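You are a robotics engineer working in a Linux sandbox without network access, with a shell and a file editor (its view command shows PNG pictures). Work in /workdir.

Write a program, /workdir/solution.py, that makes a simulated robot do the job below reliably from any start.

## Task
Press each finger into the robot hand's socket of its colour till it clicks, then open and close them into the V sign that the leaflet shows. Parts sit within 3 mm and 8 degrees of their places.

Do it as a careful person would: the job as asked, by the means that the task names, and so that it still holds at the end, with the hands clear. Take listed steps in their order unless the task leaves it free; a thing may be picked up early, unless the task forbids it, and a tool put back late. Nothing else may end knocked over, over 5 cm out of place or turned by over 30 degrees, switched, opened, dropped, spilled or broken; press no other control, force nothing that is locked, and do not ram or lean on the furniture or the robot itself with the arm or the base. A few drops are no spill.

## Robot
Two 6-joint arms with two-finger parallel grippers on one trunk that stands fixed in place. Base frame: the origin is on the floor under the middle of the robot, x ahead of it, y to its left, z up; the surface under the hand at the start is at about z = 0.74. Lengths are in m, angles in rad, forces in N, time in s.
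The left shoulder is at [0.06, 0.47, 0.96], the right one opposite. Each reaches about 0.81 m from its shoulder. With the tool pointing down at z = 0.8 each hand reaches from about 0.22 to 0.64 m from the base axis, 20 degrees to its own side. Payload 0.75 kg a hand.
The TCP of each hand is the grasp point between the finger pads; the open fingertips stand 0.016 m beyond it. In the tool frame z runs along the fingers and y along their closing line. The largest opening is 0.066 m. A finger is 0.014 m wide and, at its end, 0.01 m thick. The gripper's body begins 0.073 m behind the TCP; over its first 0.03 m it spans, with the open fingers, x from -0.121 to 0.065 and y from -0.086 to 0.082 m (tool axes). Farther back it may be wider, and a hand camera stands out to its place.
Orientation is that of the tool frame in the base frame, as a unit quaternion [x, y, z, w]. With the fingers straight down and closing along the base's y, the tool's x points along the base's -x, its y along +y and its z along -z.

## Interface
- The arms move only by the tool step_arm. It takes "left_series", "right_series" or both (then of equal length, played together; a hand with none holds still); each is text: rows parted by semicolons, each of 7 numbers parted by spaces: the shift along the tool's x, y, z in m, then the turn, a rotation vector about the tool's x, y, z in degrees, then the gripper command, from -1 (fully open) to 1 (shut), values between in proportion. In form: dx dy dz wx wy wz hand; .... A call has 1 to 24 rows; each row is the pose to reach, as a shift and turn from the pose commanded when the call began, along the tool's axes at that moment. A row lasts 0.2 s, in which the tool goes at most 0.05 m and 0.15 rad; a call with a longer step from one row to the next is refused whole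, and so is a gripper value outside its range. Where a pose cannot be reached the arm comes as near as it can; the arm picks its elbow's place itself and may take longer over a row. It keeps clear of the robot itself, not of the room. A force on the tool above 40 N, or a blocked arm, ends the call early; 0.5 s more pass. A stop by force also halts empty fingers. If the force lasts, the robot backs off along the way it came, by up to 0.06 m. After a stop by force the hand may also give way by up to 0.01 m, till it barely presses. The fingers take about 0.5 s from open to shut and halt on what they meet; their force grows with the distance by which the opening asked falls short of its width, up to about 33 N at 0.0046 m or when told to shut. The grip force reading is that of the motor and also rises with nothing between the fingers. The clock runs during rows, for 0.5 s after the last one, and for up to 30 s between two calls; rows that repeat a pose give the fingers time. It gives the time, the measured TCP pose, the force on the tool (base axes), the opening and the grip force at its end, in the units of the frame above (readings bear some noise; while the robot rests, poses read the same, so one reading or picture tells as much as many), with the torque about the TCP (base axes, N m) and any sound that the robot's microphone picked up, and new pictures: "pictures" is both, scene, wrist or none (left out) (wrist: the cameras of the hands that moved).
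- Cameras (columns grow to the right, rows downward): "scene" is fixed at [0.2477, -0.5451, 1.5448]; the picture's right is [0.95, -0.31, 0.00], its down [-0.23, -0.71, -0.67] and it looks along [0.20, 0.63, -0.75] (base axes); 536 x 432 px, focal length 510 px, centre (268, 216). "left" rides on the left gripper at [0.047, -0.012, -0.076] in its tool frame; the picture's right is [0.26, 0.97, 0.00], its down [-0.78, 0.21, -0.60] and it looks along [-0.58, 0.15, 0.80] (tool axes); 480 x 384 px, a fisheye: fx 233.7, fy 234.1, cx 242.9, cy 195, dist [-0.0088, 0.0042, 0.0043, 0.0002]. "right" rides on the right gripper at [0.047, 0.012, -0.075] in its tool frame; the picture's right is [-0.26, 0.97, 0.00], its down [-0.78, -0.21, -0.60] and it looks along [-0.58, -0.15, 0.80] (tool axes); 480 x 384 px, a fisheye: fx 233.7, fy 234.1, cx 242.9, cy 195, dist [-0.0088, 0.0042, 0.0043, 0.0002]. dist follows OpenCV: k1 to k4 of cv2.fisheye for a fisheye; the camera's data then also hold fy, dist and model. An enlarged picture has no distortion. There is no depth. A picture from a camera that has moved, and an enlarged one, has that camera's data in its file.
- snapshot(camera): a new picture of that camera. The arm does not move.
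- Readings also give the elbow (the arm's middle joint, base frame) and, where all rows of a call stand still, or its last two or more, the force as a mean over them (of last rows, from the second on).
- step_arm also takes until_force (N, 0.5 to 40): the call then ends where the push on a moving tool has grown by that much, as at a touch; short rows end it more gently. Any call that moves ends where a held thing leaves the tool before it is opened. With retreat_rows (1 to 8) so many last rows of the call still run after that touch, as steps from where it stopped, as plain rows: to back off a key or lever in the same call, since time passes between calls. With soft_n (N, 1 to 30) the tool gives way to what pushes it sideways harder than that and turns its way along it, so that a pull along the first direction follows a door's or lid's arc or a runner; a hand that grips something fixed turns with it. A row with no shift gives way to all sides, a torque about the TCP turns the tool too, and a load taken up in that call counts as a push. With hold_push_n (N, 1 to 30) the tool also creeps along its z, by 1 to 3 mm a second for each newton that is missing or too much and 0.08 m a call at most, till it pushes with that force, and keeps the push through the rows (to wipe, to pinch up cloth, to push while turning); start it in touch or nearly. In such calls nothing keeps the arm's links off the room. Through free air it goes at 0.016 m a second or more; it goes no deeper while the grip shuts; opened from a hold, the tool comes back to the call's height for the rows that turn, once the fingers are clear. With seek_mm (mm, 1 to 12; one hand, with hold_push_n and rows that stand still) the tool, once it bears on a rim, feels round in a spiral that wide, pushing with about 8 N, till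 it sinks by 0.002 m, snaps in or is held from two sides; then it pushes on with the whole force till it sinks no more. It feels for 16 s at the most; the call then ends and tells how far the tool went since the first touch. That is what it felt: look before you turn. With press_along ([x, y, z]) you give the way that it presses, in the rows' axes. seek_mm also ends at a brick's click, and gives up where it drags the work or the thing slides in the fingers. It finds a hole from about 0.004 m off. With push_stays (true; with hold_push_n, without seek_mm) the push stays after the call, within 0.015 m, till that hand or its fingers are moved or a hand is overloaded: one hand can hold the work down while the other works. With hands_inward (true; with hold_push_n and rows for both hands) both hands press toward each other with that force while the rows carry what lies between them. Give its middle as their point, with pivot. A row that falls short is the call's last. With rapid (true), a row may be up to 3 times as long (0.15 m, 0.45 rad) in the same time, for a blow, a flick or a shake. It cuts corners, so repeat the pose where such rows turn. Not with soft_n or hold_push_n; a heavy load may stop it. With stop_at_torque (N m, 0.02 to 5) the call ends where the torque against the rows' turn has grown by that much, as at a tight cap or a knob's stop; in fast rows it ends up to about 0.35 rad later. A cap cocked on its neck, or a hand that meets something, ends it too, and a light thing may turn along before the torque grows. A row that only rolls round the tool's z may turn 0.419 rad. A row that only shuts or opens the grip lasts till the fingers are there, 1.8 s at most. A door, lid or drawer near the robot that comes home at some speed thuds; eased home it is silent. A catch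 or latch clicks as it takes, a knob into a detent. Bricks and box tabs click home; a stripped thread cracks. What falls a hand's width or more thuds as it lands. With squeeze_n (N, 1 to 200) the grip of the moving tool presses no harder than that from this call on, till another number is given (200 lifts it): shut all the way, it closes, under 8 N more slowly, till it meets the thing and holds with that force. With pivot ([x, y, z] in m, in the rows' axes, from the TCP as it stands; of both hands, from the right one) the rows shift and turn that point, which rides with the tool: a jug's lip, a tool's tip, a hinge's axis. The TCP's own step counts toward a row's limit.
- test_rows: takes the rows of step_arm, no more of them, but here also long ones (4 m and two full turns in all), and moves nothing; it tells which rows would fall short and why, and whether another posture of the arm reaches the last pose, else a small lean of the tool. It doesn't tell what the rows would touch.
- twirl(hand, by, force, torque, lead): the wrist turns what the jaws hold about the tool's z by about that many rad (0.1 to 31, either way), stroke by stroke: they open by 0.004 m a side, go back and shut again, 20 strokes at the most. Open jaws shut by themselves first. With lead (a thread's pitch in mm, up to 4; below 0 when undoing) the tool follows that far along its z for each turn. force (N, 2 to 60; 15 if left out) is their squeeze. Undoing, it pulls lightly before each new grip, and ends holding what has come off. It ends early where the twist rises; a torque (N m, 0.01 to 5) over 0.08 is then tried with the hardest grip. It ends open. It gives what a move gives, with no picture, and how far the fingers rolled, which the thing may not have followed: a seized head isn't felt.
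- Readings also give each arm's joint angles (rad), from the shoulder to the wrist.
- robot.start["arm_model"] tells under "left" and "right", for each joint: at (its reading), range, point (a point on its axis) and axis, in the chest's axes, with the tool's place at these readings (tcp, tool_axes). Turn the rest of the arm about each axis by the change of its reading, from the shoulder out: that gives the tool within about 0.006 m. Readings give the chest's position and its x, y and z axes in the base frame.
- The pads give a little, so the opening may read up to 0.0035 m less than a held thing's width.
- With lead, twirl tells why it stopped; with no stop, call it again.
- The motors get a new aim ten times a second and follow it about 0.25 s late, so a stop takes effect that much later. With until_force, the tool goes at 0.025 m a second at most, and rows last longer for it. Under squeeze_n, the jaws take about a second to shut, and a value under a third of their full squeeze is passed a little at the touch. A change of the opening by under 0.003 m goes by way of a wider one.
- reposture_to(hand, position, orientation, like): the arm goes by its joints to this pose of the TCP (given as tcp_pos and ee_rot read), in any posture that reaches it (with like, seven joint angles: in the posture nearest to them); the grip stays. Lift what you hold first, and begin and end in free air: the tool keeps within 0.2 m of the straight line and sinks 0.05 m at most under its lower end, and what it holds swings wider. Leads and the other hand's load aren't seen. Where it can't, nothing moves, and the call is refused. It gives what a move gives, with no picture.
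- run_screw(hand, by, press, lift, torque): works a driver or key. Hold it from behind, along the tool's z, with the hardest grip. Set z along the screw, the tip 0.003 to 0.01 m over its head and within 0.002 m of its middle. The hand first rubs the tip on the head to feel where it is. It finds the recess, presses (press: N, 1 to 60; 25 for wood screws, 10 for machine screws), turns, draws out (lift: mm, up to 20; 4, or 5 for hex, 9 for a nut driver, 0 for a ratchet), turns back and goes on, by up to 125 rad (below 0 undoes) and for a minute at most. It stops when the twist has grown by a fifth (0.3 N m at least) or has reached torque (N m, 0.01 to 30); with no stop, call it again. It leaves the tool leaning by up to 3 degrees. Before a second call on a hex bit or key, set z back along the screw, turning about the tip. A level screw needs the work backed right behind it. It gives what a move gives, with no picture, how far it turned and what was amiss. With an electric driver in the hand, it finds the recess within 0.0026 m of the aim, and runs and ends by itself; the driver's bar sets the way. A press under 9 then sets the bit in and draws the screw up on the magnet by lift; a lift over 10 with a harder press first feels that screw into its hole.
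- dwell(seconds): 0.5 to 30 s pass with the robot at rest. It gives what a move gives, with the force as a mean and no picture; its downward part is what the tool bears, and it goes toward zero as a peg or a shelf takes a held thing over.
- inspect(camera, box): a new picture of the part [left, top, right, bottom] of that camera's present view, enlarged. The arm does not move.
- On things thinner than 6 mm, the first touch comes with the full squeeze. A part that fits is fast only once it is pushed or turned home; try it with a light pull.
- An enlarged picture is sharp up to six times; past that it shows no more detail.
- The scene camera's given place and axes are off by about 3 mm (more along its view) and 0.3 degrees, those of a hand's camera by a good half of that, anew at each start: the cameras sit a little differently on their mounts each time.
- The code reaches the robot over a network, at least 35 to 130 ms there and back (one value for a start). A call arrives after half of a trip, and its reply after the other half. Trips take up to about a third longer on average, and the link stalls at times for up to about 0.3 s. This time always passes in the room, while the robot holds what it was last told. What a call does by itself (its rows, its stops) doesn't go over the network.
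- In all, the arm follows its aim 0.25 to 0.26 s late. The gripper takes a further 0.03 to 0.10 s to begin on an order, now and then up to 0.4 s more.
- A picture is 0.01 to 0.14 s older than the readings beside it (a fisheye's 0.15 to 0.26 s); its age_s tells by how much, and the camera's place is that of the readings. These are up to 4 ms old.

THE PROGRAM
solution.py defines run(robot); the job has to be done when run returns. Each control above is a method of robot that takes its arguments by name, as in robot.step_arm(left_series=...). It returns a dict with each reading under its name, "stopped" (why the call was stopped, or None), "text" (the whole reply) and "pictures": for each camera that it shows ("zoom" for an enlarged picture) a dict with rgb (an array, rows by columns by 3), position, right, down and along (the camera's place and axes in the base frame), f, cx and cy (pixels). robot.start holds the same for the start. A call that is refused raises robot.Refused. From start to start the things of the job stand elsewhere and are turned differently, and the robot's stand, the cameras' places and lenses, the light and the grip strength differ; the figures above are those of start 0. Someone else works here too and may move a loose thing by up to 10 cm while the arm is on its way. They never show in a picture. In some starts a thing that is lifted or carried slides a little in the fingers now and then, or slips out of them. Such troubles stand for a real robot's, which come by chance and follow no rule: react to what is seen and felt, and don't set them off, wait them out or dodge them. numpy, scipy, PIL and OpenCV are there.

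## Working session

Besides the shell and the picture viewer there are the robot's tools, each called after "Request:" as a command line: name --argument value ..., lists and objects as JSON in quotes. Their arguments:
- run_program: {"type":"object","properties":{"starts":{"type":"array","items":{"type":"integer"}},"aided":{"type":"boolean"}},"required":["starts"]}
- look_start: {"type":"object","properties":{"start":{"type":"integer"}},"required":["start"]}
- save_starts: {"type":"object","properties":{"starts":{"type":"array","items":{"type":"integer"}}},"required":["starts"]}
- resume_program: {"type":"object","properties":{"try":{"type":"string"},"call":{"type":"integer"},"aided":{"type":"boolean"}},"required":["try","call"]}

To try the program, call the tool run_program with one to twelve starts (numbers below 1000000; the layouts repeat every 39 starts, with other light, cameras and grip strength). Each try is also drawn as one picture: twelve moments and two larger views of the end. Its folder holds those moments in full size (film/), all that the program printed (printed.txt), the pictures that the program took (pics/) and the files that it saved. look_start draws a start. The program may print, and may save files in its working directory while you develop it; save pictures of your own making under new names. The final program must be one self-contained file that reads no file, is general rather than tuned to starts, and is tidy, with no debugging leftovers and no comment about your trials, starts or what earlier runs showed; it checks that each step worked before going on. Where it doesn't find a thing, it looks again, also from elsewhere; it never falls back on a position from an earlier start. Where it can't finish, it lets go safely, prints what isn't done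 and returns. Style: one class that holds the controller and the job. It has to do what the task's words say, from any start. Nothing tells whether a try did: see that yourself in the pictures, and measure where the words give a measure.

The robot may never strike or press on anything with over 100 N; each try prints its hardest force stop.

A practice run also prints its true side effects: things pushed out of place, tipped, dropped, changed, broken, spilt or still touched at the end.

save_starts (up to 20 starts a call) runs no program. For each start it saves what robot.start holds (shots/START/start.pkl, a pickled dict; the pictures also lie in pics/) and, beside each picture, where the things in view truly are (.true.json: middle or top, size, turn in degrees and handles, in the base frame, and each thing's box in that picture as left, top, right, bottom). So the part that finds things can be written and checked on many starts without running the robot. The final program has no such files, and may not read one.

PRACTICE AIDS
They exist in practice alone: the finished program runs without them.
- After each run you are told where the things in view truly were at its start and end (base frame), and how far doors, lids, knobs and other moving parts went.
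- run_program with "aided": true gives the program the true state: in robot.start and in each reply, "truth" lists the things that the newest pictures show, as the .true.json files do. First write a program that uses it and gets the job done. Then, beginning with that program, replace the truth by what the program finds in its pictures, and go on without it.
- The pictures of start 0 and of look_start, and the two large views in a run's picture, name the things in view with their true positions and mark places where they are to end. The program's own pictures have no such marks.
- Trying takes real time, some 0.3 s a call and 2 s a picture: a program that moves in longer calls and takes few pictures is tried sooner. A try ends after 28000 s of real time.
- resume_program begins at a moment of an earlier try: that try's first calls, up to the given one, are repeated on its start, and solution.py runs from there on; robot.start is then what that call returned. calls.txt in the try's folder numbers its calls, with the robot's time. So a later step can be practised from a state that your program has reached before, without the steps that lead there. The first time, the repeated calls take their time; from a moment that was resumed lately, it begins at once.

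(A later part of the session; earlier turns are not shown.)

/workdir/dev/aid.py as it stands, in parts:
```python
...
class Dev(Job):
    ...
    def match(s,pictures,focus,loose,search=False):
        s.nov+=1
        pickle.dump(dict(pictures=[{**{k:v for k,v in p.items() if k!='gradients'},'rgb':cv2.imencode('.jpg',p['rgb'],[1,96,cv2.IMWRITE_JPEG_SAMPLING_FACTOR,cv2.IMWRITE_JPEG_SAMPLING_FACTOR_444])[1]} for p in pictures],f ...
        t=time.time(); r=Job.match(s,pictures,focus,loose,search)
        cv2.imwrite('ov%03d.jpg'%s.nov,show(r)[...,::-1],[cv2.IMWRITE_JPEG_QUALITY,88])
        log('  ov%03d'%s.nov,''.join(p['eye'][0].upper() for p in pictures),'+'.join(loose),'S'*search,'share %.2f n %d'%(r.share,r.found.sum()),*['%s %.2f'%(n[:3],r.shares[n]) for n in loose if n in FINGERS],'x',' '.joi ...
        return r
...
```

```bash
cd /workdir && cat > tmp/t35.py <<'EOF'
import re,glob,numpy as np
pat=re.compile(r'  ov(\d+) (\w+) (\S+) (S?) share ([\d.]+) n (\d+)(.*?) x ([-\d. ]+)')
for d in sorted(glob.glob('runs/03[02]_*')+glob.glob('runs/029*')):
    L=open(d+'/trace.txt').read().split('\n'); tot=0
    for i,(a,b) in enumerate(zip(L,L[1:])):
        A,B=pat.match(a),pat.match(b)
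        if A and B and B[4] and A[3]==B[3] and float(A[5])<=0.7 and A[3] not in('hand','holder') or A and B and B[4] and not A[4] and A[3]==B[3]:
            tot+=1
            xa,xb=[np.array(M[8].split(),float) for M in (A,B)]
            if len(xa)!=len(xb): continue
            r=np.sqrt(float(B[5])*int(B[6])/float(A[5])/int(A[6]))
            if np.abs(xa-xb).max()>2.0:
                print(d[5:],A[1],A[3],'r %.3f'%r,A[5],A[7],'|',B[5],B[7],'dx',(xb-xa).round(1)[np.abs(xb-xa)>1],'|',re.sub(' seat.*','',L[i+2].strip())[:60])
    print(d,tot)
EOF
python tmp/t35.py
```

```text
029_start1 040 yellow r 1.098 0.24  yel 0.26 | 0.27  yel 0.30 dx [ 2.7  3.3 -1.2 -2.6  4.9 10.6] | ov042 R yellow S share 0.29 n 293 yel 0.31 x 8.9 3.7 -2.6 -0
029_start1 041 yellow r 1.082 0.27  yel 0.30 | 0.29  yel 0.31 dx [10.2  3.8 -6.  -2.9 -2.6 -7.5] | ov043 R yellow S share 0.88 n 911 yel 0.88 x -0.6 1.4 24.5 5
029_start1 042 yellow r 3.072 0.29  yel 0.31 | 0.88  yel 0.88 dx [-9.5 -2.3 27.1  5.3  2.5  4.3  1.3] | ov044 R yellow S share 0.35 n 354 yel 0.38 x -0.0 14.2 -0.3 
029_start1 052 yellow r 0.963 0.69  yel 0.69 | 0.67  yel 0.67 dx [-1.3  1.8 -2.1 -1.8 -3.   1.4] | yellow right bends [86.9 83.9] true [85.9, 85.0]
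runs/029_start1 10
029_start20 028 blue r 0.913 0.23  blu 0.28 | 0.20  blu 0.24 dx [-2.3 -4.7  1.8  3.5 -6.6] | ov030 L blue S share 0.24 n 139 blu 0.29 x 2.7 -5.0 -7.1 -1.
029_start20 029 blue r 1.194 0.20  blu 0.24 | 0.24  blu 0.29 dx [  1.3  -4.9 -11.2   3.4  -1.1   3.6  -2.9] | ov031 L blue S share 0.40 n 178 blu 0.44 x 0.6 -18.5 -3.1 0.
029_start20 030 blue r 1.461 0.24  blu 0.29 | 0.40  blu 0.44 dx [ -2.1 -13.5   4.    2.2  -2.2   1.6  -4.2  -2.4] | ov032 L blue S share 0.35 n 229 blu 0.38 x -0.2 -7.8 -0.0 -2
029_start20 031 blue r 1.061 0.40  blu 0.44 | 0.35  blu 0.38 dx [10.7  3.1 -2.9  9.2 11.3] | ov033 L blue S share 0.39 n 152 blu 0.44 x -1.2 -0.5 0.0 2.5
029_start20 032 blue r 0.860 0.35  blu 0.38 | 0.39  blu 0.44 dx [  7.3   4.5   3.2 -14.9  -5.2] | ov034 L blue S share 0.27 n 203 blu 0.30 x -4.2 -8.3 4.7 -0.
029_start20 033 blue r 0.962 0.39  blu 0.44 | 0.27  blu 0.30 dx [ -3.   -7.8   4.7  -3.4  17.6 -13.8] | ov035 L blue S share 0.34 n 131 blu 0.40 x 0.5 3.3 3.2 -1.0 
029_start20 034 blue r 0.901 0.27  blu 0.30 | 0.34  blu 0.40 dx [  4.7  11.6  -1.5  -2.4 -10.1  11. ] | ov036 L blue S share 0.38 n 252 blu 0.40 x 1.6 -4.1 -1.6 -2.
029_start20 035 blue r 1.466 0.34  blu 0.40 | 0.38  blu 0.40 dx [ 1.1 -7.4 -4.8 -1.5 -1.1  4.7 -2.3] | ov037 L blue S share 0.30 n 215 blu 0.34 x 4.1 6.2 -8.7 2.8 
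029_start20 036 blue r 0.821 0.38  blu 0.40 | 0.30  blu 0.34 dx [  2.5  10.3  -7.1   5.3   2.5   3.8 -12.5   1.9] | ov038 L blue S share 0.27 n 144 blu 0.31 x -1.3 -1.0 -0.5 -2
029_start20 037 blue r 0.776 0.30  blu 0.34 | 0.27  blu 0.31 dx [-5.4 -7.2  8.2 -5.1 -3.2  1.9] | ov039 L blue S share 0.21 n 125 blu 0.26 x 0.1 -2.2 -0.3 -1.
029_start20 038 blue r 0.822 0.27  blu 0.31 | 0.21  blu 0.26 dx [ 1.4 -1.2  1.2 -1.7 -4.1 -2.4] | ov040 L blue S share 0.33 n 221 blu 0.37 x 1.8 4.5 6.6 -0.3 
029_start20 039 blue r 1.667 0.21  blu 0.26 | 0.33  blu 0.37 dx [ 1.7  6.7  6.9 10.4  6.9] | ov041 L blue S share 0.35 n 248 blu 0.38 x 0.7 -0.9 -1.0 1.3
029_start20 040 blue r 1.091 0.33  blu 0.37 | 0.35  blu 0.38 dx [-1.1 -5.4 -7.6  1.6  5.1  1.1  1.3 -3.5] | ov042 L blue S share 0.28 n 211 blu 0.32 x 0.6 0.1 9.6 -0.9 
029_start20 041 blue r 0.825 0.35  blu 0.38 | 0.28  blu 0.32 dx [10.6 -2.2 -2.  -4.2 -3.5] | ov043 L blue S share 0.22 n 157 blu 0.26 x -1.6 3.2 -2.1 0.8
029_start20 042 blue r 0.765 0.28  blu 0.32 | 0.22  blu 0.26 dx [ -2.2   3.1 -11.7   1.7  -2.3   1.8  -7. ] | ov044 L blue S share 0.34 n 235 blu 0.37 x 1.8 -3.0 -7.3 -1.
029_start20 043 blue r 1.521 0.22  blu 0.26 | 0.34  blu 0.37 dx [ 3.4 -6.2 -5.2 -1.9 -4.4 -1.1  9.4  6.7] | ov045 L blue S share 0.33 n 232 blu 0.37 x -6.9 9.3 16.0 2.7
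029_start20 044 blue r 0.979 0.34  blu 0.37 | 0.33  blu 0.37 dx [ -8.7  12.3  23.3   3.8   8.2   1.2 -14.7   4.2] | ov046 L blue S share 0.32 n 233 blu 0.35 x 1.4 -1.2 -6.3 2.2
029_start20 045 blue r 0.987 0.33  blu 0.37 | 0.32  blu 0.35 dx [  8.3 -10.5 -22.3   6.9   1.2] | ov047 L blue S share 0.33 n 232 blu 0.36 x -2.5 6.6 -1.8 1.3
029_start20 046 blue r 1.013 0.32  blu 0.35 | 0.33  blu 0.36 dx [-3.9  7.8  4.5 -5.1 -5.5 -3.8] | ov048 L blue S share 0.36 n 252 blu 0.39 x 7.9 -6.4 -5.0 -2.
029_start20 047 blue r 1.089 0.33  blu 0.36 | 0.36  blu 0.39 dx [ 10.4 -13.   -3.2  -3.6  -2.6  10.5] | ov049 L blue S share 0.38 n 265 blu 0.41 x -3.3 8.2 16.6 1.4
029_start20 048 blue r 1.054 0.36  blu 0.39 | 0.38  blu 0.41 dx [-11.2  14.6  21.6   3.7   3.9   2.4 -15.2   4.2] | ov050 L blue S share 0.25 n 189 blu 0.28 x 0.6 2.5 -0.5 0.9 
029_start20 049 blue r 0.685 0.38  blu 0.41 | 0.25  blu 0.28 dx [  3.9  -5.7 -17.1 -10.1  -1.2  10.7  10.1] | ov051 L blue S share 0.26 n 159 blu 0.30 x 0.8 -0.4 0.9 2.8 
029_start20 050 blue r 0.935 0.25  blu 0.28 | 0.26  blu 0.30 dx [ -2.9   1.4   1.9   6.2   1.9  -5.  -17.7] | > park right [call 59]
029_start20 052 blue r 1.036 0.27  blu 0.32 | 0.29  blu 0.33 dx [  3.8 -25.    4.8   4.5] | ov054 L blue S share 0.23 n 131 blu 0.27 x -1.6 -12.3 3.3 1.
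029_start20 053 blue r 0.806 0.29  blu 0.33 | 0.23  blu 0.27 dx [  3.8 -11.9   9.2  -4.5  -4.6] | ov055 L blue S share 0.21 n 121 blu 0.25 x -2.3 -1.6 3.8 -0.
029_start20 054 blue r 0.918 0.23  blu 0.27 | 0.21  blu 0.25 dx [10.7 -1.9  3.9 -2.7 14.5] | ov056 L blue S share 0.22 n 115 blu 0.27 x 0.1 -5.8 -13.3 3.
029_start20 055 blue r 0.998 0.21  blu 0.25 | 0.22  blu 0.27 dx [  2.4  -4.2 -17.1   4.3  -3.2   4.7  -9.2] | ov057 L blue S share 0.31 n 182 blu 0.35 x -6.8 -11.0 12.6 -
029_start20 056 blue r 1.493 0.22  blu 0.27 | 0.31  blu 0.35 dx [-6.9 -5.2 25.9 -4.  -1.1  4.2  6.4] | ov058 L blue S share 0.26 n 187 blu 0.29 x 6.2 -0.7 -9.4 -0.
029_start20 057 blue r 0.928 0.31  blu 0.35 | 0.26  blu 0.29 dx [ 13.   10.3 -22.    4.2   2.8 -11.   -5.9] | ov059 L blue S share 0.25 n 161 blu 0.29 x -3.2 -0.6 15.3 -2
029_start20 058 blue r 0.910 0.26  blu 0.29 | 0.25  blu 0.29 dx [-9.4 24.7 -2.  -3.6 -4.4 10.6  2.8] | ov060 L blue S share 0.30 n 208 blu 0.33 x 3.1 4.1 -6.4 2.8 
029_start20 059 blue r 1.245 0.25  blu 0.29 | 0.30  blu 0.33 dx [  6.3   4.7 -21.7   5.1   3.   -7.1   2.7] | ov061 L blue S share 0.21 n 126 blu 0.26 x -2.2 -0.5 9.7 1.3
029_start20 060 blue r 0.651 0.30  blu 0.33 | 0.21  blu 0.26 dx [-5.3 -4.6 16.1 -1.5 -6.9 -5.5 13.5 13.4] | ov062 L blue S share 0.30 n 200 blu 0.33 x -0.6 12.5 10.1 4.
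029_start20 061 blue r 1.506 0.21  blu 0.26 | 0.30  blu 0.33 dx [  1.6  13.    3.3   4.3   4.8  -9.7 -10.7] | ov063 L blue S share 0.27 n 179 blu 0.31 x -1.7 2.9 6.3 -7.3
029_start20 062 blue r 0.897 0.30  blu 0.33 | 0.27  blu 0.31 dx [ -1.1  -9.6  -3.8 -11.9   4.3  -1.4  -1.5  -7.3] | ov064 L blue S share 0.24 n 160 blu 0.28 x -1.7 2.6 5.6 -1.4
029_start20 063 blue r 0.891 0.27  blu 0.31 | 0.24  blu 0.28 dx [ 5.9 -2.2 -2.1 -6.1 -1.8] | ov065 L blue S share 0.31 n 199 blu 0.35 x -0.7 6.1 0.6 0.7 
029_start20 064 blue r 1.267 0.24  blu 0.28 | 0.31  blu 0.35 dx [ 3.5 -5.   2.1  3.   5.4 -1.2] | ov066 L blue S share 0.31 n 145 blu 0.36 x 0.4 0.5 -0.1 -2.6
029_start20 065 blue r 0.854 0.31  blu 0.35 | 0.31  blu 0.36 dx [ 1.1 -5.6 -3.3  6.8  1.5  1.2] | ov067 L blue S share 0.22 n 141 blu 0.27 x 2.5 1.4 -0.8 -5.9
029_start20 066 blue r 0.831 0.31  blu 0.36 | 0.22  blu 0.27 dx [ 2.1 -3.3 -5.5 -2.2  4.7 -5.6] | ov068 L blue S share 0.22 n 123 blu 0.27 x 2.0 1.1 -1.0 -2.6
029_start20 067 blue r 0.934 0.22  blu 0.27 | 0.22  blu 0.27 dx [ 3.3 -1.8 -1.8 26.5] | ov069 L blue S share 0.38 n 253 blu 0.40 x -0.8 4.3 3.0 1.9 
029_start20 068 blue r 1.885 0.22  blu 0.27 | 0.38  blu 0.40 dx [ -2.8   3.2   4.    4.5   3.8 -34.4   8.6] | ov070 L blue S share 0.28 n 120 blu 0.33 x -0.7 0.4 -3.4 -2.
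029_start20 069 blue r 0.591 0.38  blu 0.40 | 0.28  blu 0.33 dx [-3.9 -6.4 -4.2 -1.2 -4.1 -2.1 -1.1] | ov071 L blue S share 0.33 n 81 blu 0.41 x 2.0 2.1 3.9 1.6 -2
029_start20 070 blue r 0.892 0.28  blu 0.33 | 0.33  blu 0.41 dx [  2.7   1.7   7.3   3.9   2.7 -10.7  -3.1] | ov072 L blue S share 0.36 n 227 blu 0.40 x -0.1 6.5 3.9 -1.0
029_start20 071 blue r 1.748 0.33  blu 0.41 | 0.36  blu 0.40 dx [-2.1  4.4 -2.6  2.5 18.5 -2.8] | ov073 L blue S share 0.37 n 253 blu 0.40 x 1.1 4.1 3.6 2.8 -
029_start20 072 blue r 1.070 0.36  blu 0.40 | 0.37  blu 0.40 dx [ 1.2 -2.4  3.8 -1.8 -6.4  7.1] | ov074 L blue S share 0.18 n 94 blu 0.23 x 0.7 -0.0 0.9 0.2 0
029_start20 073 blue r 0.425 0.37  blu 0.40 | 0.18  blu 0.23 dx [-4.1 -2.7 -2.6  2.2  9.8] | ov075 L blue S share 0.24 n 106 blu 0.30 x 0.2 -1.2 4.6 1.4 
029_start20 074 blue r 1.226 0.18  blu 0.23 | 0.24  blu 0.30 dx [-1.2  3.7  1.2 -2.3 -1.3  2.1 -1.2] | > travel left [call 68]
029_start20 076 blue r 0.960 0.29  blu 0.35 | 0.29  blu 0.35 dx [3.6 1.2] | ov078 L blue S share 0.33 n 124 blu 0.38 x -0.2 -0.7 1.2 0.6
029_start20 079 blue r 1.427 0.26  blu 0.32 | 0.36  blu 0.41 dx [-1.4 -6.5  3.4 -3.5  6.   6.4] | ov081 L blue S share 0.22 n 91 blu 0.28 x -0.8 -5.8 1.2 -2.0
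029_start20 080 blue r 0.603 0.36  blu 0.41 | 0.22  blu 0.28 dx [ 1.4 -4.  -2.8  3.7 -1.1 -3.1] | ov082 L blue S share 0.32 n 192 blu 0.36 x 9.3 0.1 -4.7 -0.4
029_start20 081 blue r 1.752 0.22  blu 0.28 | 0.32  blu 0.36 dx [10.1  5.9 -5.9  1.6  1.4  1.8 -3.1 -4.8] | ov083 L blue S share 0.38 n 187 blu 0.41 x 0.0 1.3 2.7 7.8 -
029_start20 082 blue r 1.075 0.32  blu 0.36 | 0.38  blu 0.41 dx [-9.3  1.2  7.4  8.2 -8.2 -2.9 -2.  22.9] | ov084 L blue S share 0.30 n 143 blu 0.35 x 0.8 0.9 0.9 0.8 -
029_start20 083 blue r 0.777 0.38  blu 0.41 | 0.30  blu 0.35 dx [ -1.8  -7.    5.9   1.4   3.3 -26. ] | ov085 L blue S share 0.25 n 71 blu 0.33 x -1.9 -0.1 1.7 -0.6
029_start20 084 blue r 0.643 0.30  blu 0.35 | 0.25  blu 0.33 dx [-2.7 -1.4 -5.  -1.6] | ov086 L blue S share 0.24 n 139 blu 0.28 x -0.5 0.5 -0.7 0.4
029_start20 085 blue r 1.371 0.25  blu 0.33 | 0.24  blu 0.28 dx [ 1.4 -2.4  8.2  9.5] | ov087 L blue S share 0.27 n 173 blu 0.31 x 9.8 -2.8 1.6 0.1 
029_start20 086 blue r 1.183 0.24  blu 0.28 | 0.27  blu 0.31 dx [10.3 -3.3  2.3  2.   2.3 -2.6  6.6] | ov088 L blue S share 0.36 n 203 blu 0.40 x 1.9 6.2 -0.3 0.1 
029_start20 087 blue r 1.251 0.27  blu 0.31 | 0.36  blu 0.40 dx [ -7.9   9.   -1.9  -1.1  -1.1  -1.4 -13.1] | ov089 L blue S share 0.28 n 95 blu 0.34 x 0.2 1.3 -0.3 0.3 -
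029_start20 088 blue r 0.603 0.36  blu 0.40 | 0.28  blu 0.34 dx [-1.7 -4.9 -1.1 -1.3 -2.4  4. ] | ov090 L blue S share 0.33 n 187 blu 0.37 x -0.9 -2.1 3.7 -0.
029_start20 089 blue r 1.523 0.28  blu 0.34 | 0.33  blu 0.37 dx [-1.1 -3.4  4.  -1.4  6.4  5.3] | ov091 L blue S share 0.25 n 120 blu 0.30 x -0.4 -0.2 -1.1 0.
029_start20 090 blue r 0.697 0.33  blu 0.37 | 0.25  blu 0.30 dx [ 1.9 -4.8 -5.  -2.6] | ov092 L blue S share 0.24 n 137 blu 0.29 x 0.1 1.8 -1.4 0.7 
029_start20 091 blue r 1.047 0.25  blu 0.30 | 0.24  blu 0.29 dx [ 2.   4.6 -1.3] | ov093 L blue S share 0.29 n 189 blu 0.33 x -0.9 -4.4 -0.9 1.
029_start20 092 blue r 1.291 0.24  blu 0.29 | 0.29  blu 0.33 dx [-6.2 -5.1 -5.5] | ov094 L blue S share 0.32 n 80 blu 0.40 x 0.2 0.7 -0.7 -0.1 
029_start20 093 blue r 0.683 0.29  blu 0.33 | 0.32  blu 0.40 dx [ 1.1  5.1 -1.1  2.1  1.4  4.5] | ov095 L blue S share 0.39 n 214 blu 0.42 x 1.5 2.6 -0.4 -0.3
029_start20 095 blue r 0.758 0.39  blu 0.42 | 0.30  blu 0.34 dx [ -1.2  12.2  -1.6  -1.9  -2.   -2.  -22.8] | ov097 L blue S share 0.28 n 181 blu 0.32 x 0.0 -3.7 -0.6 -0.
029_start20 096 blue r 1.028 0.30  blu 0.34 | 0.28  blu 0.32 dx [-18.5   1.4   1.7   1.7   7.1  19.7] | ov098 L blue S share 0.35 n 192 blu 0.38 x -0.7 -0.4 3.9 1.8
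029_start20 097 blue r 1.152 0.28  blu 0.32 | 0.35  blu 0.38 dx [ 3.3  4.5  2.1 -1.7 -1.1  7.8] | ov099 L blue S share 0.33 n 207 blu 0.36 x -13.6 -2.5 0.9 -0
029_start20 098 blue r 1.008 0.35  blu 0.38 | 0.33  blu 0.36 dx [-12.9  -2.1  -3.   -2.2  -1.1  -6. ] | > travel left [call 74]
029_start20 100 blue r 0.561 0.21  blu 0.25 | 0.12  blu 0.17 dx [ 4.1 -3.3 -2.4  2. ] | ov102 L blue S share 0.15 n 112 blu 0.19 x -2.2 0.8 4.0 -6.6
029_start20 101 blue r 1.366 0.12  blu 0.17 | 0.15  blu 0.19 dx [  1.1   3.1  -7.    2.6 -11.   29.2] | ov103 L blue S share 0.24 n 146 blu 0.28 x -2.5 -12.8 4.8 0.
029_start20 102 blue r 1.444 0.15  blu 0.19 | 0.24  blu 0.28 dx [-13.6   7.5  -5.3   4.7 -32.8] | ov104 L blue S share 0.23 n 146 blu 0.27 x 0.7 -2.5 -6.3 0.1
029_start20 103 blue r 0.979 0.24  blu 0.28 | 0.23  blu 0.27 dx [  3.2  10.3 -11.1   3.8  11.   17.7] | ov105 L blue S share 0.18 n 119 blu 0.22 x 0.9 0.1 -7.6 1.1 
029_start20 104 blue r 0.799 0.23  blu 0.27 | 0.18  blu 0.22 dx [  2.6  -1.3  -1.5 -24.6 -23.1] | ov106 L blue S share 0.29 n 205 blu 0.33 x -0.2 5.4 -1.4 0.5
029_start20 105 blue r 1.666 0.18  blu 0.22 | 0.29  blu 0.33 dx [-1.1  5.3  6.2 19.5 12.1] | ov107 L blue S share 0.31 n 213 blu 0.34 x 3.2 5.5 -1.4 -0.8
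029_start20 106 blue r 1.054 0.29  blu 0.33 | 0.31  blu 0.34 dx [ 3.4 -1.3 10.   3.2] | ov108 L blue S share 0.33 n 240 blu 0.36 x 6.7 0.7 4.8 0.6 -
029_start20 107 blue r 1.095 0.31  blu 0.34 | 0.33  blu 0.36 dx [ 3.5 -4.8  6.2  1.4 -4.3 -8.7 -3.7] | ov109 L blue S share 0.26 n 142 blu 0.30 x 13.0 5.2 -5.6 5.0
029_start20 108 blue r 0.683 0.33  blu 0.36 | 0.26  blu 0.30 dx [  6.3   4.5 -10.4   4.4  -4.4   1.9   1.1] | ov110 L blue S share 0.27 n 154 blu 0.31 x -0.5 -1.4 -2.8 -2
029_start20 109 blue r 1.061 0.26  blu 0.30 | 0.27  blu 0.31 dx [-13.5  -6.6   2.8  -7.9   8.4  -2.4   1.7  -1.2] | ov111 L blue S share 0.24 n 187 blu 0.27 x 0.4 -1.6 1.9 1.0 
029_start20 110 blue r 1.039 0.27  blu 0.31 | 0.24  blu 0.27 dx [  4.7   3.9   2.6  -5.4 -10.6] | ov112 L blue S share 0.34 n 198 blu 0.37 x 1.6 5.4 -4.9 -2.0
029_start20 111 blue r 1.225 0.24  blu 0.27 | 0.34  blu 0.37 dx [ 1.2  7.  -6.8 -3.  -4.6 -5.1  7.9 11.1] | ov113 L blue S share 0.23 n 91 blu 0.29 x -9.4 4.8 -1.3 0.7 
029_start20 112 blue r 0.558 0.34  blu 0.37 | 0.23  blu 0.29 dx [-11.    3.6   2.7   3.9   4.3   7.3  10.7] | ov114 L blue S share 0.26 n 125 blu 0.31 x -1.1 -2.0 1.4 0.3
029_start20 113 blue r 1.246 0.23  blu 0.29 | 0.26  blu 0.31 dx [  8.3  -6.8   2.7  -9.1  -2.1 -27.1  -6.9] | ov115 L blue S share 0.33 n 166 blu 0.37 x -1.4 4.6 0.2 -0.8
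029_start20 114 blue r 1.298 0.26  blu 0.31 | 0.33  blu 0.37 dx [ 6.6 -1.2 -1.1 10.   1.3 16.8 -4.7] | ov116 L blue S share 0.25 n 177 blu 0.28 x 1.1 2.0 7.5 0.4 -
029_start20 115 blue r 0.899 0.33  blu 0.37 | 0.25  blu 0.28 dx [ 2.5 -2.6  7.3  1.2 -2.3  2.5  7.7] | ov117 L blue S share 0.21 n 106 blu 0.26 x -0.3 0.4 -0.4 -0.
029_start20 116 blue r 0.709 0.25  blu 0.28 | 0.21  blu 0.26 dx [ -1.4  -1.6  -7.9  -5.1 -11.5] | ov118 L blue S share 0.34 n 189 blu 0.38 x 7.0 9.0 -2.7 1.4 
029_start20 117 blue r 1.699 0.21  blu 0.26 | 0.34  blu 0.38 dx [ 7.3  8.6 -2.3  1.9  1.5 11.2  5.6] | ov119 L blue S share 0.28 n 170 blu 0.32 x -0.2 2.1 5.0 1.4 
029_start20 118 blue r 0.861 0.34  blu 0.38 | 0.28  blu 0.32 dx [-7.2 -6.9  7.7 -3.3 -1.6 -7.9  7. ] | ov120 L blue S share 0.46 n 103 blu 0.52 x 0.2 -1.5 -1.6 -3.
029_start20 119 blue r 0.998 0.28  blu 0.32 | 0.46  blu 0.52 dx [-3.6 -6.6 -4.8  4.3 -3.8] | ov121 L blue S share 0.22 n 107 blu 0.27 x -3.0 1.6 -5.5 2.1
029_start20 120 blue r 0.705 0.46  blu 0.52 | 0.22  blu 0.27 dx [-3.2  3.1 -3.9  5.5  1.7  4.4  3.9] | ov122 L blue S share 0.31 n 185 blu 0.35 x -5.9 9.1 13.8 2.1
029_start20 121 blue r 1.561 0.22  blu 0.27 | 0.31  blu 0.35 dx [ -2.9   7.5  19.3  -7.1  -2.8 -15.2   2. ] | ov123 L blue S share 0.30 n 149 blu 0.34 x 2.0 -0.5 0.2 -6.2
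029_start20 122 blue r 0.883 0.31  blu 0.35 | 0.30  blu 0.34 dx [  7.9  -9.6 -13.6  -8.3  11.8  11.5   2.1] | > travel left [call 80]
029_start20 124 blue r 0.898 0.25  blu 0.29 | 0.24  blu 0.28 dx [21.1  4.   2.8 -5.3  5.3] | ov126 L blue S share 0.27 n 167 blu 0.31 x -1.8 -0.4 5.0 -5.
< truncated lines 96-321 >
...gre 0.81 dx [2.7] | green hand bends [28.8  3.1] true [28.9, 1.5]
030_start54 246 hand+green r 0.992 0.69  gre 0.82 | 0.68  gre 0.76 dx [-1.3  3.4] | green hand bends [64.8  3.6] true [65.6, 2.0]
030_start54 264 hand+green r 1.091 0.61  gre 0.32 | 0.66  gre 0.46 dx [4.4 3.9] | green hand bends [65.6 25.6] true [68.1, 10.6]
030_start54 269 hand+green r 1.090 0.66  gre 0.45 | 0.74  gre 0.82 dx [  2.7 -14.2] | green hand bends [40.5 74.6] true [43.3, 60.8]
030_start54 271 hand+green r 1.050 0.66  gre 0.51 | 0.71  gre 0.81 dx [  1.8 -11.6] | green hand bends [36.4 81.7] true [39.1, 68.4]
030_start54 273 hand+green r 1.073 0.61  gre 0.51 | 0.67  gre 0.73 dx [  1.7 -11.2] | green hand bends [34.9 85.2] true [36.9, 72.9]
030_start54 286 hand+green r 1.141 0.60  gre 0.33 | 0.68  gre 0.66 dx [ 1.6  2.6 -6.4] | green hand bends [36.6 77.7] true [35.0, 77.5]
030_start54 298 hand+green r 1.100 0.68  gre 0.67 | 0.72  gre 0.71 dx [-1.4 -2.7] | green hand bends [32.6 79.2] true [33.0, 84.3]
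030_start54 302 hand+green r 1.371 0.49  gre 0.17 | 0.69  gre 0.62 dx [-15.5] | green hand bends [34.2 79.2] true [34.1, 84.3]
030_start54 304 hand+green r 1.332 0.52  gre 0.15 | 0.70  gre 0.63 dx [13.4] | green hand bends [61.8 81.2] true [61.9, 84.3]
030_start54 325 hand+orange r 1.015 0.65  ora 0.70 | 0.66  ora 0.69 dx [3.7] | orange hand bends [67.2] true [None, 71.6]
runs/030_start54 72
030_start56 037 blue r 0.939 0.64  blu 0.63 | 0.61  blu 0.61 dx [-4.   1.2  2.2 -2.3  1.2 -1.3] | blue left bends [83.2 84.9] true [86.2, 85.1]
030_start56 062 right r 1.003 0.68  | 0.67  dx [2.6 1.3] | #173 t=422 L rows 3 p [0.3554 0.0128 0.9958] F [2.6, -8.3, -
030_start56 075 yellow r 0.990 0.63  yel 0.63 | 0.64  yel 0.64 dx [-3.2  2.7 -2.5  2.8] | yellow left bends [83.8 85.2] true [86.3, 85.0]
030_start56 080 yellow r 1.072 0.62  yel 0.62 | 0.67  yel 0.66 dx [-3.9  4.8 -2.7  5.6 -1.8] | yellow left bends [83.5 85. ] true [86.3, 85.2]
030_start56 168 hand+orange+left r 1.000 0.55  ora 0.72 | 0.55  ora 0.73 dx [3.5 5. ] | orange right bends [0.5] true [None, 0.0]
030_start56 172 hand+orange+left r 0.995 0.55  ora 0.77 | 0.55  ora 0.78 dx [5.  6.2] | orange right bends [2.8] true [None, 1.1]
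030_start56 208 hand+red+right r 1.088 0.58  red 0.67 | 0.51  red 0.57 dx [ 4.5 -1.5  3.9] | red left bends [0.  0.2] true [-0.0, 0.0]
030_start56 214 hand+red+right r 1.054 0.58  red 0.71 | 0.61  red 0.71 dx [2.2 2.3] | red left bends [0. 0.] true [1.3, -0.0]
030_start56 228 hand+yellow r 1.017 0.60  yel 0.75 | 0.61  yel 0.69 dx [ 2. -2.] | yellow hand bends [95.  73.6] true [95.0, 76.6]
030_start56 238 hand+yellow r 1.120 0.52  yel 0.44 | 0.57  yel 0.62 dx [-2.5] | yellow hand bends [45.2 76.7] true [43.5, 76.7]
030_start56 256 hand+yellow r 1.033 0.54  yel 0.71 | 0.56  yel 0.64 dx [ 1.3  2.4 -3.7] | yellow hand bends [43.7 49.7] true [42.2, 49.0]
030_start56 262 hand+yellow r 1.003 0.69  yel 0.68 | 0.69  yel 0.69 dx [ 2.2 -3.9] | yellow hand bends [47.   7.8] true [41.4, 15.3]
030_start56 294 hand+green r 1.281 0.53  gre 0.31 | 0.68  gre 0.65 dx [-3.7 -1.3] | green hand bends [6.2 0. ] true [4.0, 0.0]
030_start56 308 hand+green r 0.997 0.69  gre 0.81 | 0.69  gre 0.78 dx [-1.3  3.1] | green hand bends [68.   2.2] true [68.0, 0.8]
030_start56 330 hand+green r 1.010 0.55  gre 0.55 | 0.56  gre 0.71 dx [-2.6 -1.6 -2.7  3.4] | green hand bends [32.9 76.3] true [32.7, 80.5]
030_start56 346 hand+green r 1.053 0.60  gre 0.36 | 0.64  gre 0.61 dx [1.1 2.1] | green hand bends [28.1 91.2] true [28.0, 90.5]
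030_start56 376 hand+orange r 1.300 0.44  ora 0.39 | 0.59  ora 0.72 dx [-1.6  1.3 -9. ] | orange hand bends [4.2] true [None, 4.2]
030_start56 378 hand+orange r 1.636 0.40  ora 0.26 | 0.68  ora 0.79 dx [-1.5  1.3  8.6] | orange hand bends [26.8] true [None, 25.9]
runs/030_start56 128
030_start57 188 hand+yellow r 1.159 0.63  yel 0.56 | 0.72  yel 0.72 dx [2.1] | yellow hand bends [49.9 15.2] true [50.6, 16.2]
030_start57 206 hand+yellow r 1.339 0.60  yel 0.34 | 0.80  yel 0.73 dx [ 2.6 -2.6] | yellow hand bends [39.8 13. ] true [39.5, 11.5]
030_start57 248 hand+green r 1.224 0.50  gre 0.36 | 0.62  gre 0.61 dx [ -1.3   5.6 -11.5] | green hand bends [70.5  4.6] true [71.8, 4.3]
030_start57 254 hand+green r 1.042 0.66  gre 0.81 | 0.68  gre 0.82 dx [ 1.1 -2.5] | green hand bends [57.6 35.1] true [58.6, 35.7]
runs/030_start57 58
030_start69 025 blue r 1.043 0.62  blu 0.62 | 0.58  blu 0.58 dx [ 3.1 -2.1  2.8 -2. ] | blue right bends [85.9 84.4] true [85.0, 85.0]
030_start69 105 yellow r 1.163 0.66  yel 0.65 | 0.78  yel 0.75 dx [-5.8 -1.6  1.3  2.8 -5.3] | yellow left bends [89.9 78.6] true [94.9, 75.3]
030_start69 107 hand+yellow r 0.998 0.61  yel 0.82 | 0.61  yel 0.81 dx [ 1.4 -2.3] | yellow left bends [90.  78.6] true [94.9, 75.3]
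030_start69 109 hand+yellow r 1.005 0.63  yel 0.77 | 0.63  yel 0.81 dx [ 1.4 -2.3] | yellow left bends [90.1 78.5] true [94.9, 75.3]
030_start69 263 hand+yellow r 0.984 0.60  yel 0.71 | 0.60  yel 0.59 dx [1.1 4.1] | yellow hand bends [49.5 56. ] true [46.2, 62.2]
030_start69 265 hand+yellow r 1.035 0.62  yel 0.63 | 0.64  yel 0.76 dx [ -1.6   3.  -10. ] | yellow hand bends [47.2 43.9] true [44.3, 48.2]
030_start69 271 hand+yellow r 1.069 0.70  yel 0.62 | 0.75  yel 0.71 dx [ 1.5 -3.6] | yellow hand bends [48.2  9.4] true [46.5, 11.6]
030_start69 285 hand+yellow r 1.112 0.70  yel 0.54 | 0.78  yel 0.84 dx [-1.5  7.7] | yellow hand bends [19.9  4.3] true [16.3, 11.2]
030_start69 346 hand+green r 1.021 0.63  gre 0.66 | 0.65  gre 0.68 dx [-1.9  1.1 -6.1] | green hand bends [51.3 45.2] true [49.7, 45.8]
030_start69 348 hand+green r 0.962 0.65  gre 0.72 | 0.63  gre 0.65 dx [-2.6] | green hand bends [42.7 59. ] true [41.3, 62.5]
030_start69 350 hand+green r 0.978 0.57  gre 0.67 | 0.57  gre 0.61 dx [ 1.2 -2.3] | green hand bends [33.5 75.1] true [33.2, 77.3]
030_start69 368 hand+green r 1.014 0.63  gre 0.46 | 0.64  gre 0.45 dx [-2.3] | green hand bends [35.5 92.8] true [31.1, 89.5]
030_start69 387 hand+orange r 1.361 0.49  ora 0.41 | 0.66  ora 0.79 dx [-9.9] | orange hand bends [6.] true [None, 6.6]
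030_start69 389 hand+orange r 1.493 0.44  ora 0.42 | 0.68  ora 0.88 dx [1.1 1.8 9.2] | orange hand bends [28.9] true [None, 28.6]
runs/030_start69 111
030_start77 180 red r 1.091 0.52  red 0.53 | 0.56  red 0.56 dx [-1.5  5.4  3.   2.5 -3.8  3.7 -4.5] | ov182 L red S share 0.45 n 157 red 0.46 x -0.4 -0.2 0.5 -0.3
030_start77 181 red r 0.837 0.56  red 0.56 | 0.45  red 0.46 dx [-2.   3.8 -3.7 -3.3  1.6 -1.5  1.6  3.4] | ov183 L red S share 0.73 n 271 red 0.70 x 1.2 -0.1 5.8 1.0 -
030_start77 182 red r 1.673 0.45  red 0.46 | 0.73  red 0.70 dx [ 1.6  5.3  1.3 -1.4 -2.5] | > foresee [call 343]
030_start77 197 left+red r 1.055 0.68  red 0.68 | 0.74  red 0.73 dx [ 1.2 -2.2] | red left bends [0.  0.3] true [0.1, 0.0]
030_start77 220 left+red r 1.043 0.61  red 0.60 | 0.66  red 0.65 dx [ 3.9 -4.9 -2.5 -4.4] | red left bends [0.  0.1] true [-0.0, -0.0]
030_start77 222 left+red r 1.045 0.61  red 0.61 | 0.65  red 0.65 dx [-1.9 -4.4 -1.9  3.6] | red left bends [0. 0.] true [-0.0, -0.0]
030_start77 224 left+red r 1.098 0.58  red 0.58 | 0.61  red 0.61 dx [-1.4 -1.4 -1.3 -2.4  2. ] | red left bends [0.  2.7] true [-0.0, -0.0]
030_start77 226 left+red r 1.117 0.57  red 0.57 | 0.66  red 0.66 dx [-1.2 -1.2 -3. ] | red left bends [0.  2.4] true [-0.0, -0.0]
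030_start77 228 left+red r 1.105 0.47  red 0.48 | 0.52  red 0.52 dx [-3.] | red left bends [0.  2.7] true [-0.0, -0.0]
030_start77 230 red r 1.475 0.58  red 0.58 | 0.83  red 0.82 dx [-2.9 -6.1 -6.8  5.9  1.6 -5.1 -2.9 -2.6] | red right bends [0.  0.5] true [-0.0, 0.0]
030_start77 351 hand+yellow r 1.363 0.70  yel 0.66 | 0.68  yel 0.58 dx [  4.7 -10.6] | yellow hand bends [22.9  0.1] true [17.9, 12.3]
030_start77 401 hand+green r 1.048 0.62  gre 0.58 | 0.65  gre 0.61 dx [-2.   2.2] | green hand bends [59.6 20.6] true [57.4, 25.5]
runs/030_start77 104
032_start108 077 left+yellow r 1.138 0.64  yel 0.64 | 0.73  yel 0.72 dx [ 1.1 -1.5  2.9] | yellow left bends [87.2 91.4] true [86.7, 84.9]
032_start108 091 hand+yellow+left r 0.760 0.67  yel 0.62 | 0.51  yel 0.49 dx [-1.6  2.1  1.2  3.7 -3.8  2.5] | yellow right bends [88.2 91.4] true [86.8, 84.9]
032_start108 095 hand+yellow+left r 0.996 0.65  yel 0.58 | 0.65  yel 0.58 dx [3.3] | yellow right bends [87.9 92.7] true [86.8, 84.9]
032_start108 184 right r 1.089 0.63  | 0.69  dx [ 3.7 -2.2] | #489 t=1046 L rows 3 p [0.3553 0.0136 0.9878] F [-0.8, 6.4, 
032_start108 191 right+orange r 1.065 0.64  ora 0.63 | 0.68  ora 0.67 dx [-1.1 -1.3  3.7  3.4] | orange right bends [0.] true [None, 0.4]
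032_start108 193 right+orange r 1.259 0.60  ora 0.59 | 0.76  ora 0.75 dx [-2.3  5.5  1.7] | orange right bends [1.3] true [None, 0.4]
032_start108 231 hand+yellow r 0.920 0.70  yel 0.65 | 0.64  yel 0.35 dx [-3.2  1.9] | yellow hand bends [62.7 86.6] true [63.6, 85.0]
032_start108 235 hand+yellow r 1.046 0.63  yel 0.29 | 0.66  yel 0.38 dx [-2.5] | yellow hand bends [52.3 90. ] true [52.1, 85.0]
032_start108 237 hand+yellow r 0.968 0.63  yel 0.31 | 0.61  yel 0.26 dx [-3.3] | yellow hand bends [49.5 90.6] true [50.2, 85.0]
032_start108 239 hand+yellow r 0.961 0.66  yel 0.45 | 0.63  yel 0.28 dx [-5.5] | yellow hand bends [49.4 91.1] true [47.1, 85.0]
032_start108 241 hand+yellow r 0.949 0.67  yel 0.41 | 0.63  yel 0.28 dx [-5.3] | yellow hand bends [48.1 91.5] true [46.2, 85.1]
032_start108 243 hand+yellow r 0.948 0.65  yel 0.37 | 0.63  yel 0.33 dx [-6.7] | yellow hand bends [47.3 91.8] true [45.4, 85.1]
032_start108 309 hand+green r 1.046 0.65  gre 0.77 | 0.69  gre 0.77 dx [-2.5  1.4 -1.7 -1.6] | green hand bends [71.1  0. ] true [66.7, 1.5]
032_start108 370 hand+orange r 1.094 0.51  ora 0.42 | 0.55  ora 0.69 dx [2.1 1.6] | orange hand bends [74.5] true [None, 75.0]
032_start108 374 hand+orange r 1.026 0.52  ora 0.45 | 0.53  ora 0.61 dx [ 2.5 -1.9 -1.3] | orange hand bends [82.7] true [None, 83.2]
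runs/032_start108 80
032_start112 070 right+yellow r 1.174 0.59  yel 0.58 | 0.67  yel 0.66 dx [-2.1  3. ] | yellow right bends [86.9 85.6] true [85.5, 85.0]
032_start112 072 right+yellow r 1.249 0.53  yel 0.53 | 0.64  yel 0.63 dx [-1.9  2.7] | yellow right bends [85.8 87. ] true [85.5, 85.0]
032_start112 074 right+yellow r 1.028 0.56  yel 0.56 | 0.60  yel 0.60 dx [-1.3 -3.1 -1.4  1.9 -2.2  3.8] | yellow right bends [85.9 87. ] true [85.5, 85.0]
032_start112 081 yellow r 1.058 0.61  yel 0.61 | 0.65  yel 0.64 dx [ 1.9 -3.   2.7 -1.3  1.2] | yellow left bends [85.7 87. ] true [85.3, 85.0]
032_start112 088 hand+yellow+right r 1.120 0.69  yel 0.52 | 0.77  yel 0.73 dx [ 1.1 -1.6  1.5 -2.8] | yellow left bends [84.4 86.1] true [85.3, 85.0]
032_start112 243 hand+yellow r 1.085 0.65  yel 0.62 | 0.69  yel 0.77 dx [ 2.1 -1.6] | yellow hand bends [88.7 81.9] true [86.4, 85.1]
032_start112 307 hand+green r 1.199 0.64  gre 0.36 | 0.77  gre 0.79 dx [-4.8  1.9] | green hand bends [5.8 0. ] true [3.7, 0.6]
032_start112 379 hand+orange r 1.029 0.61  ora 0.44 | 0.63  ora 0.50 dx [11.2] | orange hand bends [73.6] true [None, 85.7]
032_start112 381 hand+orange r 1.042 0.63  ora 0.44 | 0.66  ora 0.53 dx [10.9] | orange hand bends [77.6] true [None, 89.6]
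032_start112 383 hand+orange r 1.031 0.64  ora 0.48 | 0.66  ora 0.56 dx [10.6] | orange hand bends [80.3] true [None, 91.7]
032_start112 385 hand+orange r 1.035 0.66  ora 0.50 | 0.68  ora 0.55 dx [10.4] | orange hand bends [82.5] true [None, 93.7]
032_start112 387 hand+orange r 1.033 0.66  ora 0.49 | 0.68  ora 0.56 dx [10.2] | orange hand bends [84.1] true [None, 95.0]
032_start112 389 hand+orange r 1.009 0.58  ora 0.43 | 0.58  ora 0.49 dx [11.7] | orange hand bends [82.6] true [None, 95.0]
runs/032_start112 79
032_start78 205 hand+yellow r 1.223 0.64  yel 0.19 | 0.78  yel 0.67 dx [-1.5 -3.5] | yellow hand bends [42. 39.] true [38.7, 45.4]
032_start78 207 hand+yellow r 1.548 0.47  yel 0.29 | 0.77  yel 0.77 dx [2.6 2.8] | yellow hand bends [45.6 23.8] true [44.4, 25.0]
032_start78 279 hand+green r 1.025 0.64  gre 0.48 | 0.65  gre 0.65 dx [-2.6] | green hand bends [32.6 86. ] true [31.7, 85.2]
runs/032_start78 52
032_start85 059 left+yellow r 1.210 0.64  yel 0.63 | 0.76  yel 0.75 dx [-1.1  1.6 -7.2  3.7  5.   5.5  2.2] | yellow left bends [86.3 86. ] true [85.5, 85.2]
032_start85 101 hand+green r 1.099 0.56  gre 0.65 | 0.62  gre 0.72 dx [ 1.9 -1.5 -1.1  2.3 -1.2] | green right bends [0.1 0. ] true [0.0, 0.5]
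032_start85 263 hand+green r 1.178 0.66  gre 0.41 | 0.78  gre 0.78 dx [-2.2 -1.9] | green hand bends [5.6 1.2] true [5.8, 0.2]
032_start85 267 hand+green r 1.192 0.67  gre 0.51 | 0.78  gre 0.90 dx [-4.1] | green hand bends [29.3  0. ] true [27.8, 0.4]
032_start85 291 hand r 1.102 0.56  | 0.62  dx [-2.2 -2.1 -2.7  1.3] | ov293 L hand+green  share 0.71 n 1678 gre 0.80 x 0.2 0.6 0.0
032_start85 298 hand+green r 1.024 0.56  gre 0.63 | 0.57  gre 0.63 dx [-6.8] | green hand bends [35.7 70.9] true [37.9, 68.4]
032_start85 313 hand+green r 1.338 0.63  gre 0.72 | 0.60  gre 0.30 dx [ -1.1   1.2 -12.8] | green hand bends [31.6 73.2] true [30.1, 84.9]
032_start85 319 hand+green r 0.948 0.62  gre 0.45 | 0.59  gre 0.25 dx [6.] | green hand bends [56.5 78.3] true [57.7, 84.9]
032_start85 341 hand+orange r 1.020 0.67  ora 0.87 | 0.68  ora 0.75 dx [-2.5] | orange hand bends [64.8] true [None, 64.2]
runs/032_start85 70
032_start95 057 hand+blue r 1.960 0.44  blu 0.80 | 0.86  blu 0.81 dx [-2.2  5.5] | blue right bends [86.3 82.8] true [86.1, 84.9]
032_start95 155 hand+orange+left r 1.030 0.64  ora 0.76 | 0.66  ora 0.79 dx [-2.6 -1.3 -2.6 -1.6] | orange right bends [0.] true [None, 0.0]
032_start95 214 hand+yellow r 1.068 0.68  yel 0.58 | 0.73  yel 0.54 dx [ 1.3  5.3 -7. ] | yellow hand bends [42.7 26.6] true [40.0, 29.6]
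032_start95 258 hand+green r 1.020 0.67  gre 0.60 | 0.68  gre 0.61 dx [3.7] | green hand bends [56.7  0. ] true [54.6, 1.4]
032_start95 265 hand r 1.124 0.54  | 0.61  dx [-1.2 -5.7] | #610 t=1203 L rows 3 p [0.338  0.0799 0.9681] F [-1.2, 2.4, 
032_start95 277 hand+green r 1.092 0.63  gre 0.24 | 0.68  gre 0.49 dx [ 7.1 -3.9] | green hand bends [45.4 59.2] true [45.1, 60.3]
032_start95 279 hand+green r 1.041 0.66  gre 0.59 | 0.69  gre 0.60 dx [ 1.9 -4.7] | green hand bends [43.1 66.6] true [41.4, 72.0]
032_start95 302 hand+green r 1.049 0.70  gre 0.26 | 0.73  gre 0.40 dx [17.2] | green hand bends [63.2 87.4] true [71.7, 85.8]
runs/032_start95 51
032_start97 303 hand+green r 1.251 0.57  gre 0.39 | 0.72  gre 0.77 dx [-1.4 -4. ] | green hand bends [4.3 1.6] true [3.6, 1.5]
032_start97 323 hand+green r 1.474 0.45  gre 0.17 | 0.68  gre 0.76 dx [ 8.3 -6. ] | green hand bends [70.2  7.9] true [69.4, 8.9]
032_start97 351 hand+green r 0.987 0.51  gre 0.27 | 0.50  gre 0.27 dx [3.1] | green hand bends [45.6 84.8] true [33.8, 86.5]
032_start97 353 hand+green r 1.326 0.47  gre 0.26 | 0.62  gre 0.66 dx [-8.   1.5] | green hand bends [51.8 86.6] true [52.0, 86.5]
runs/032_start97 104
```

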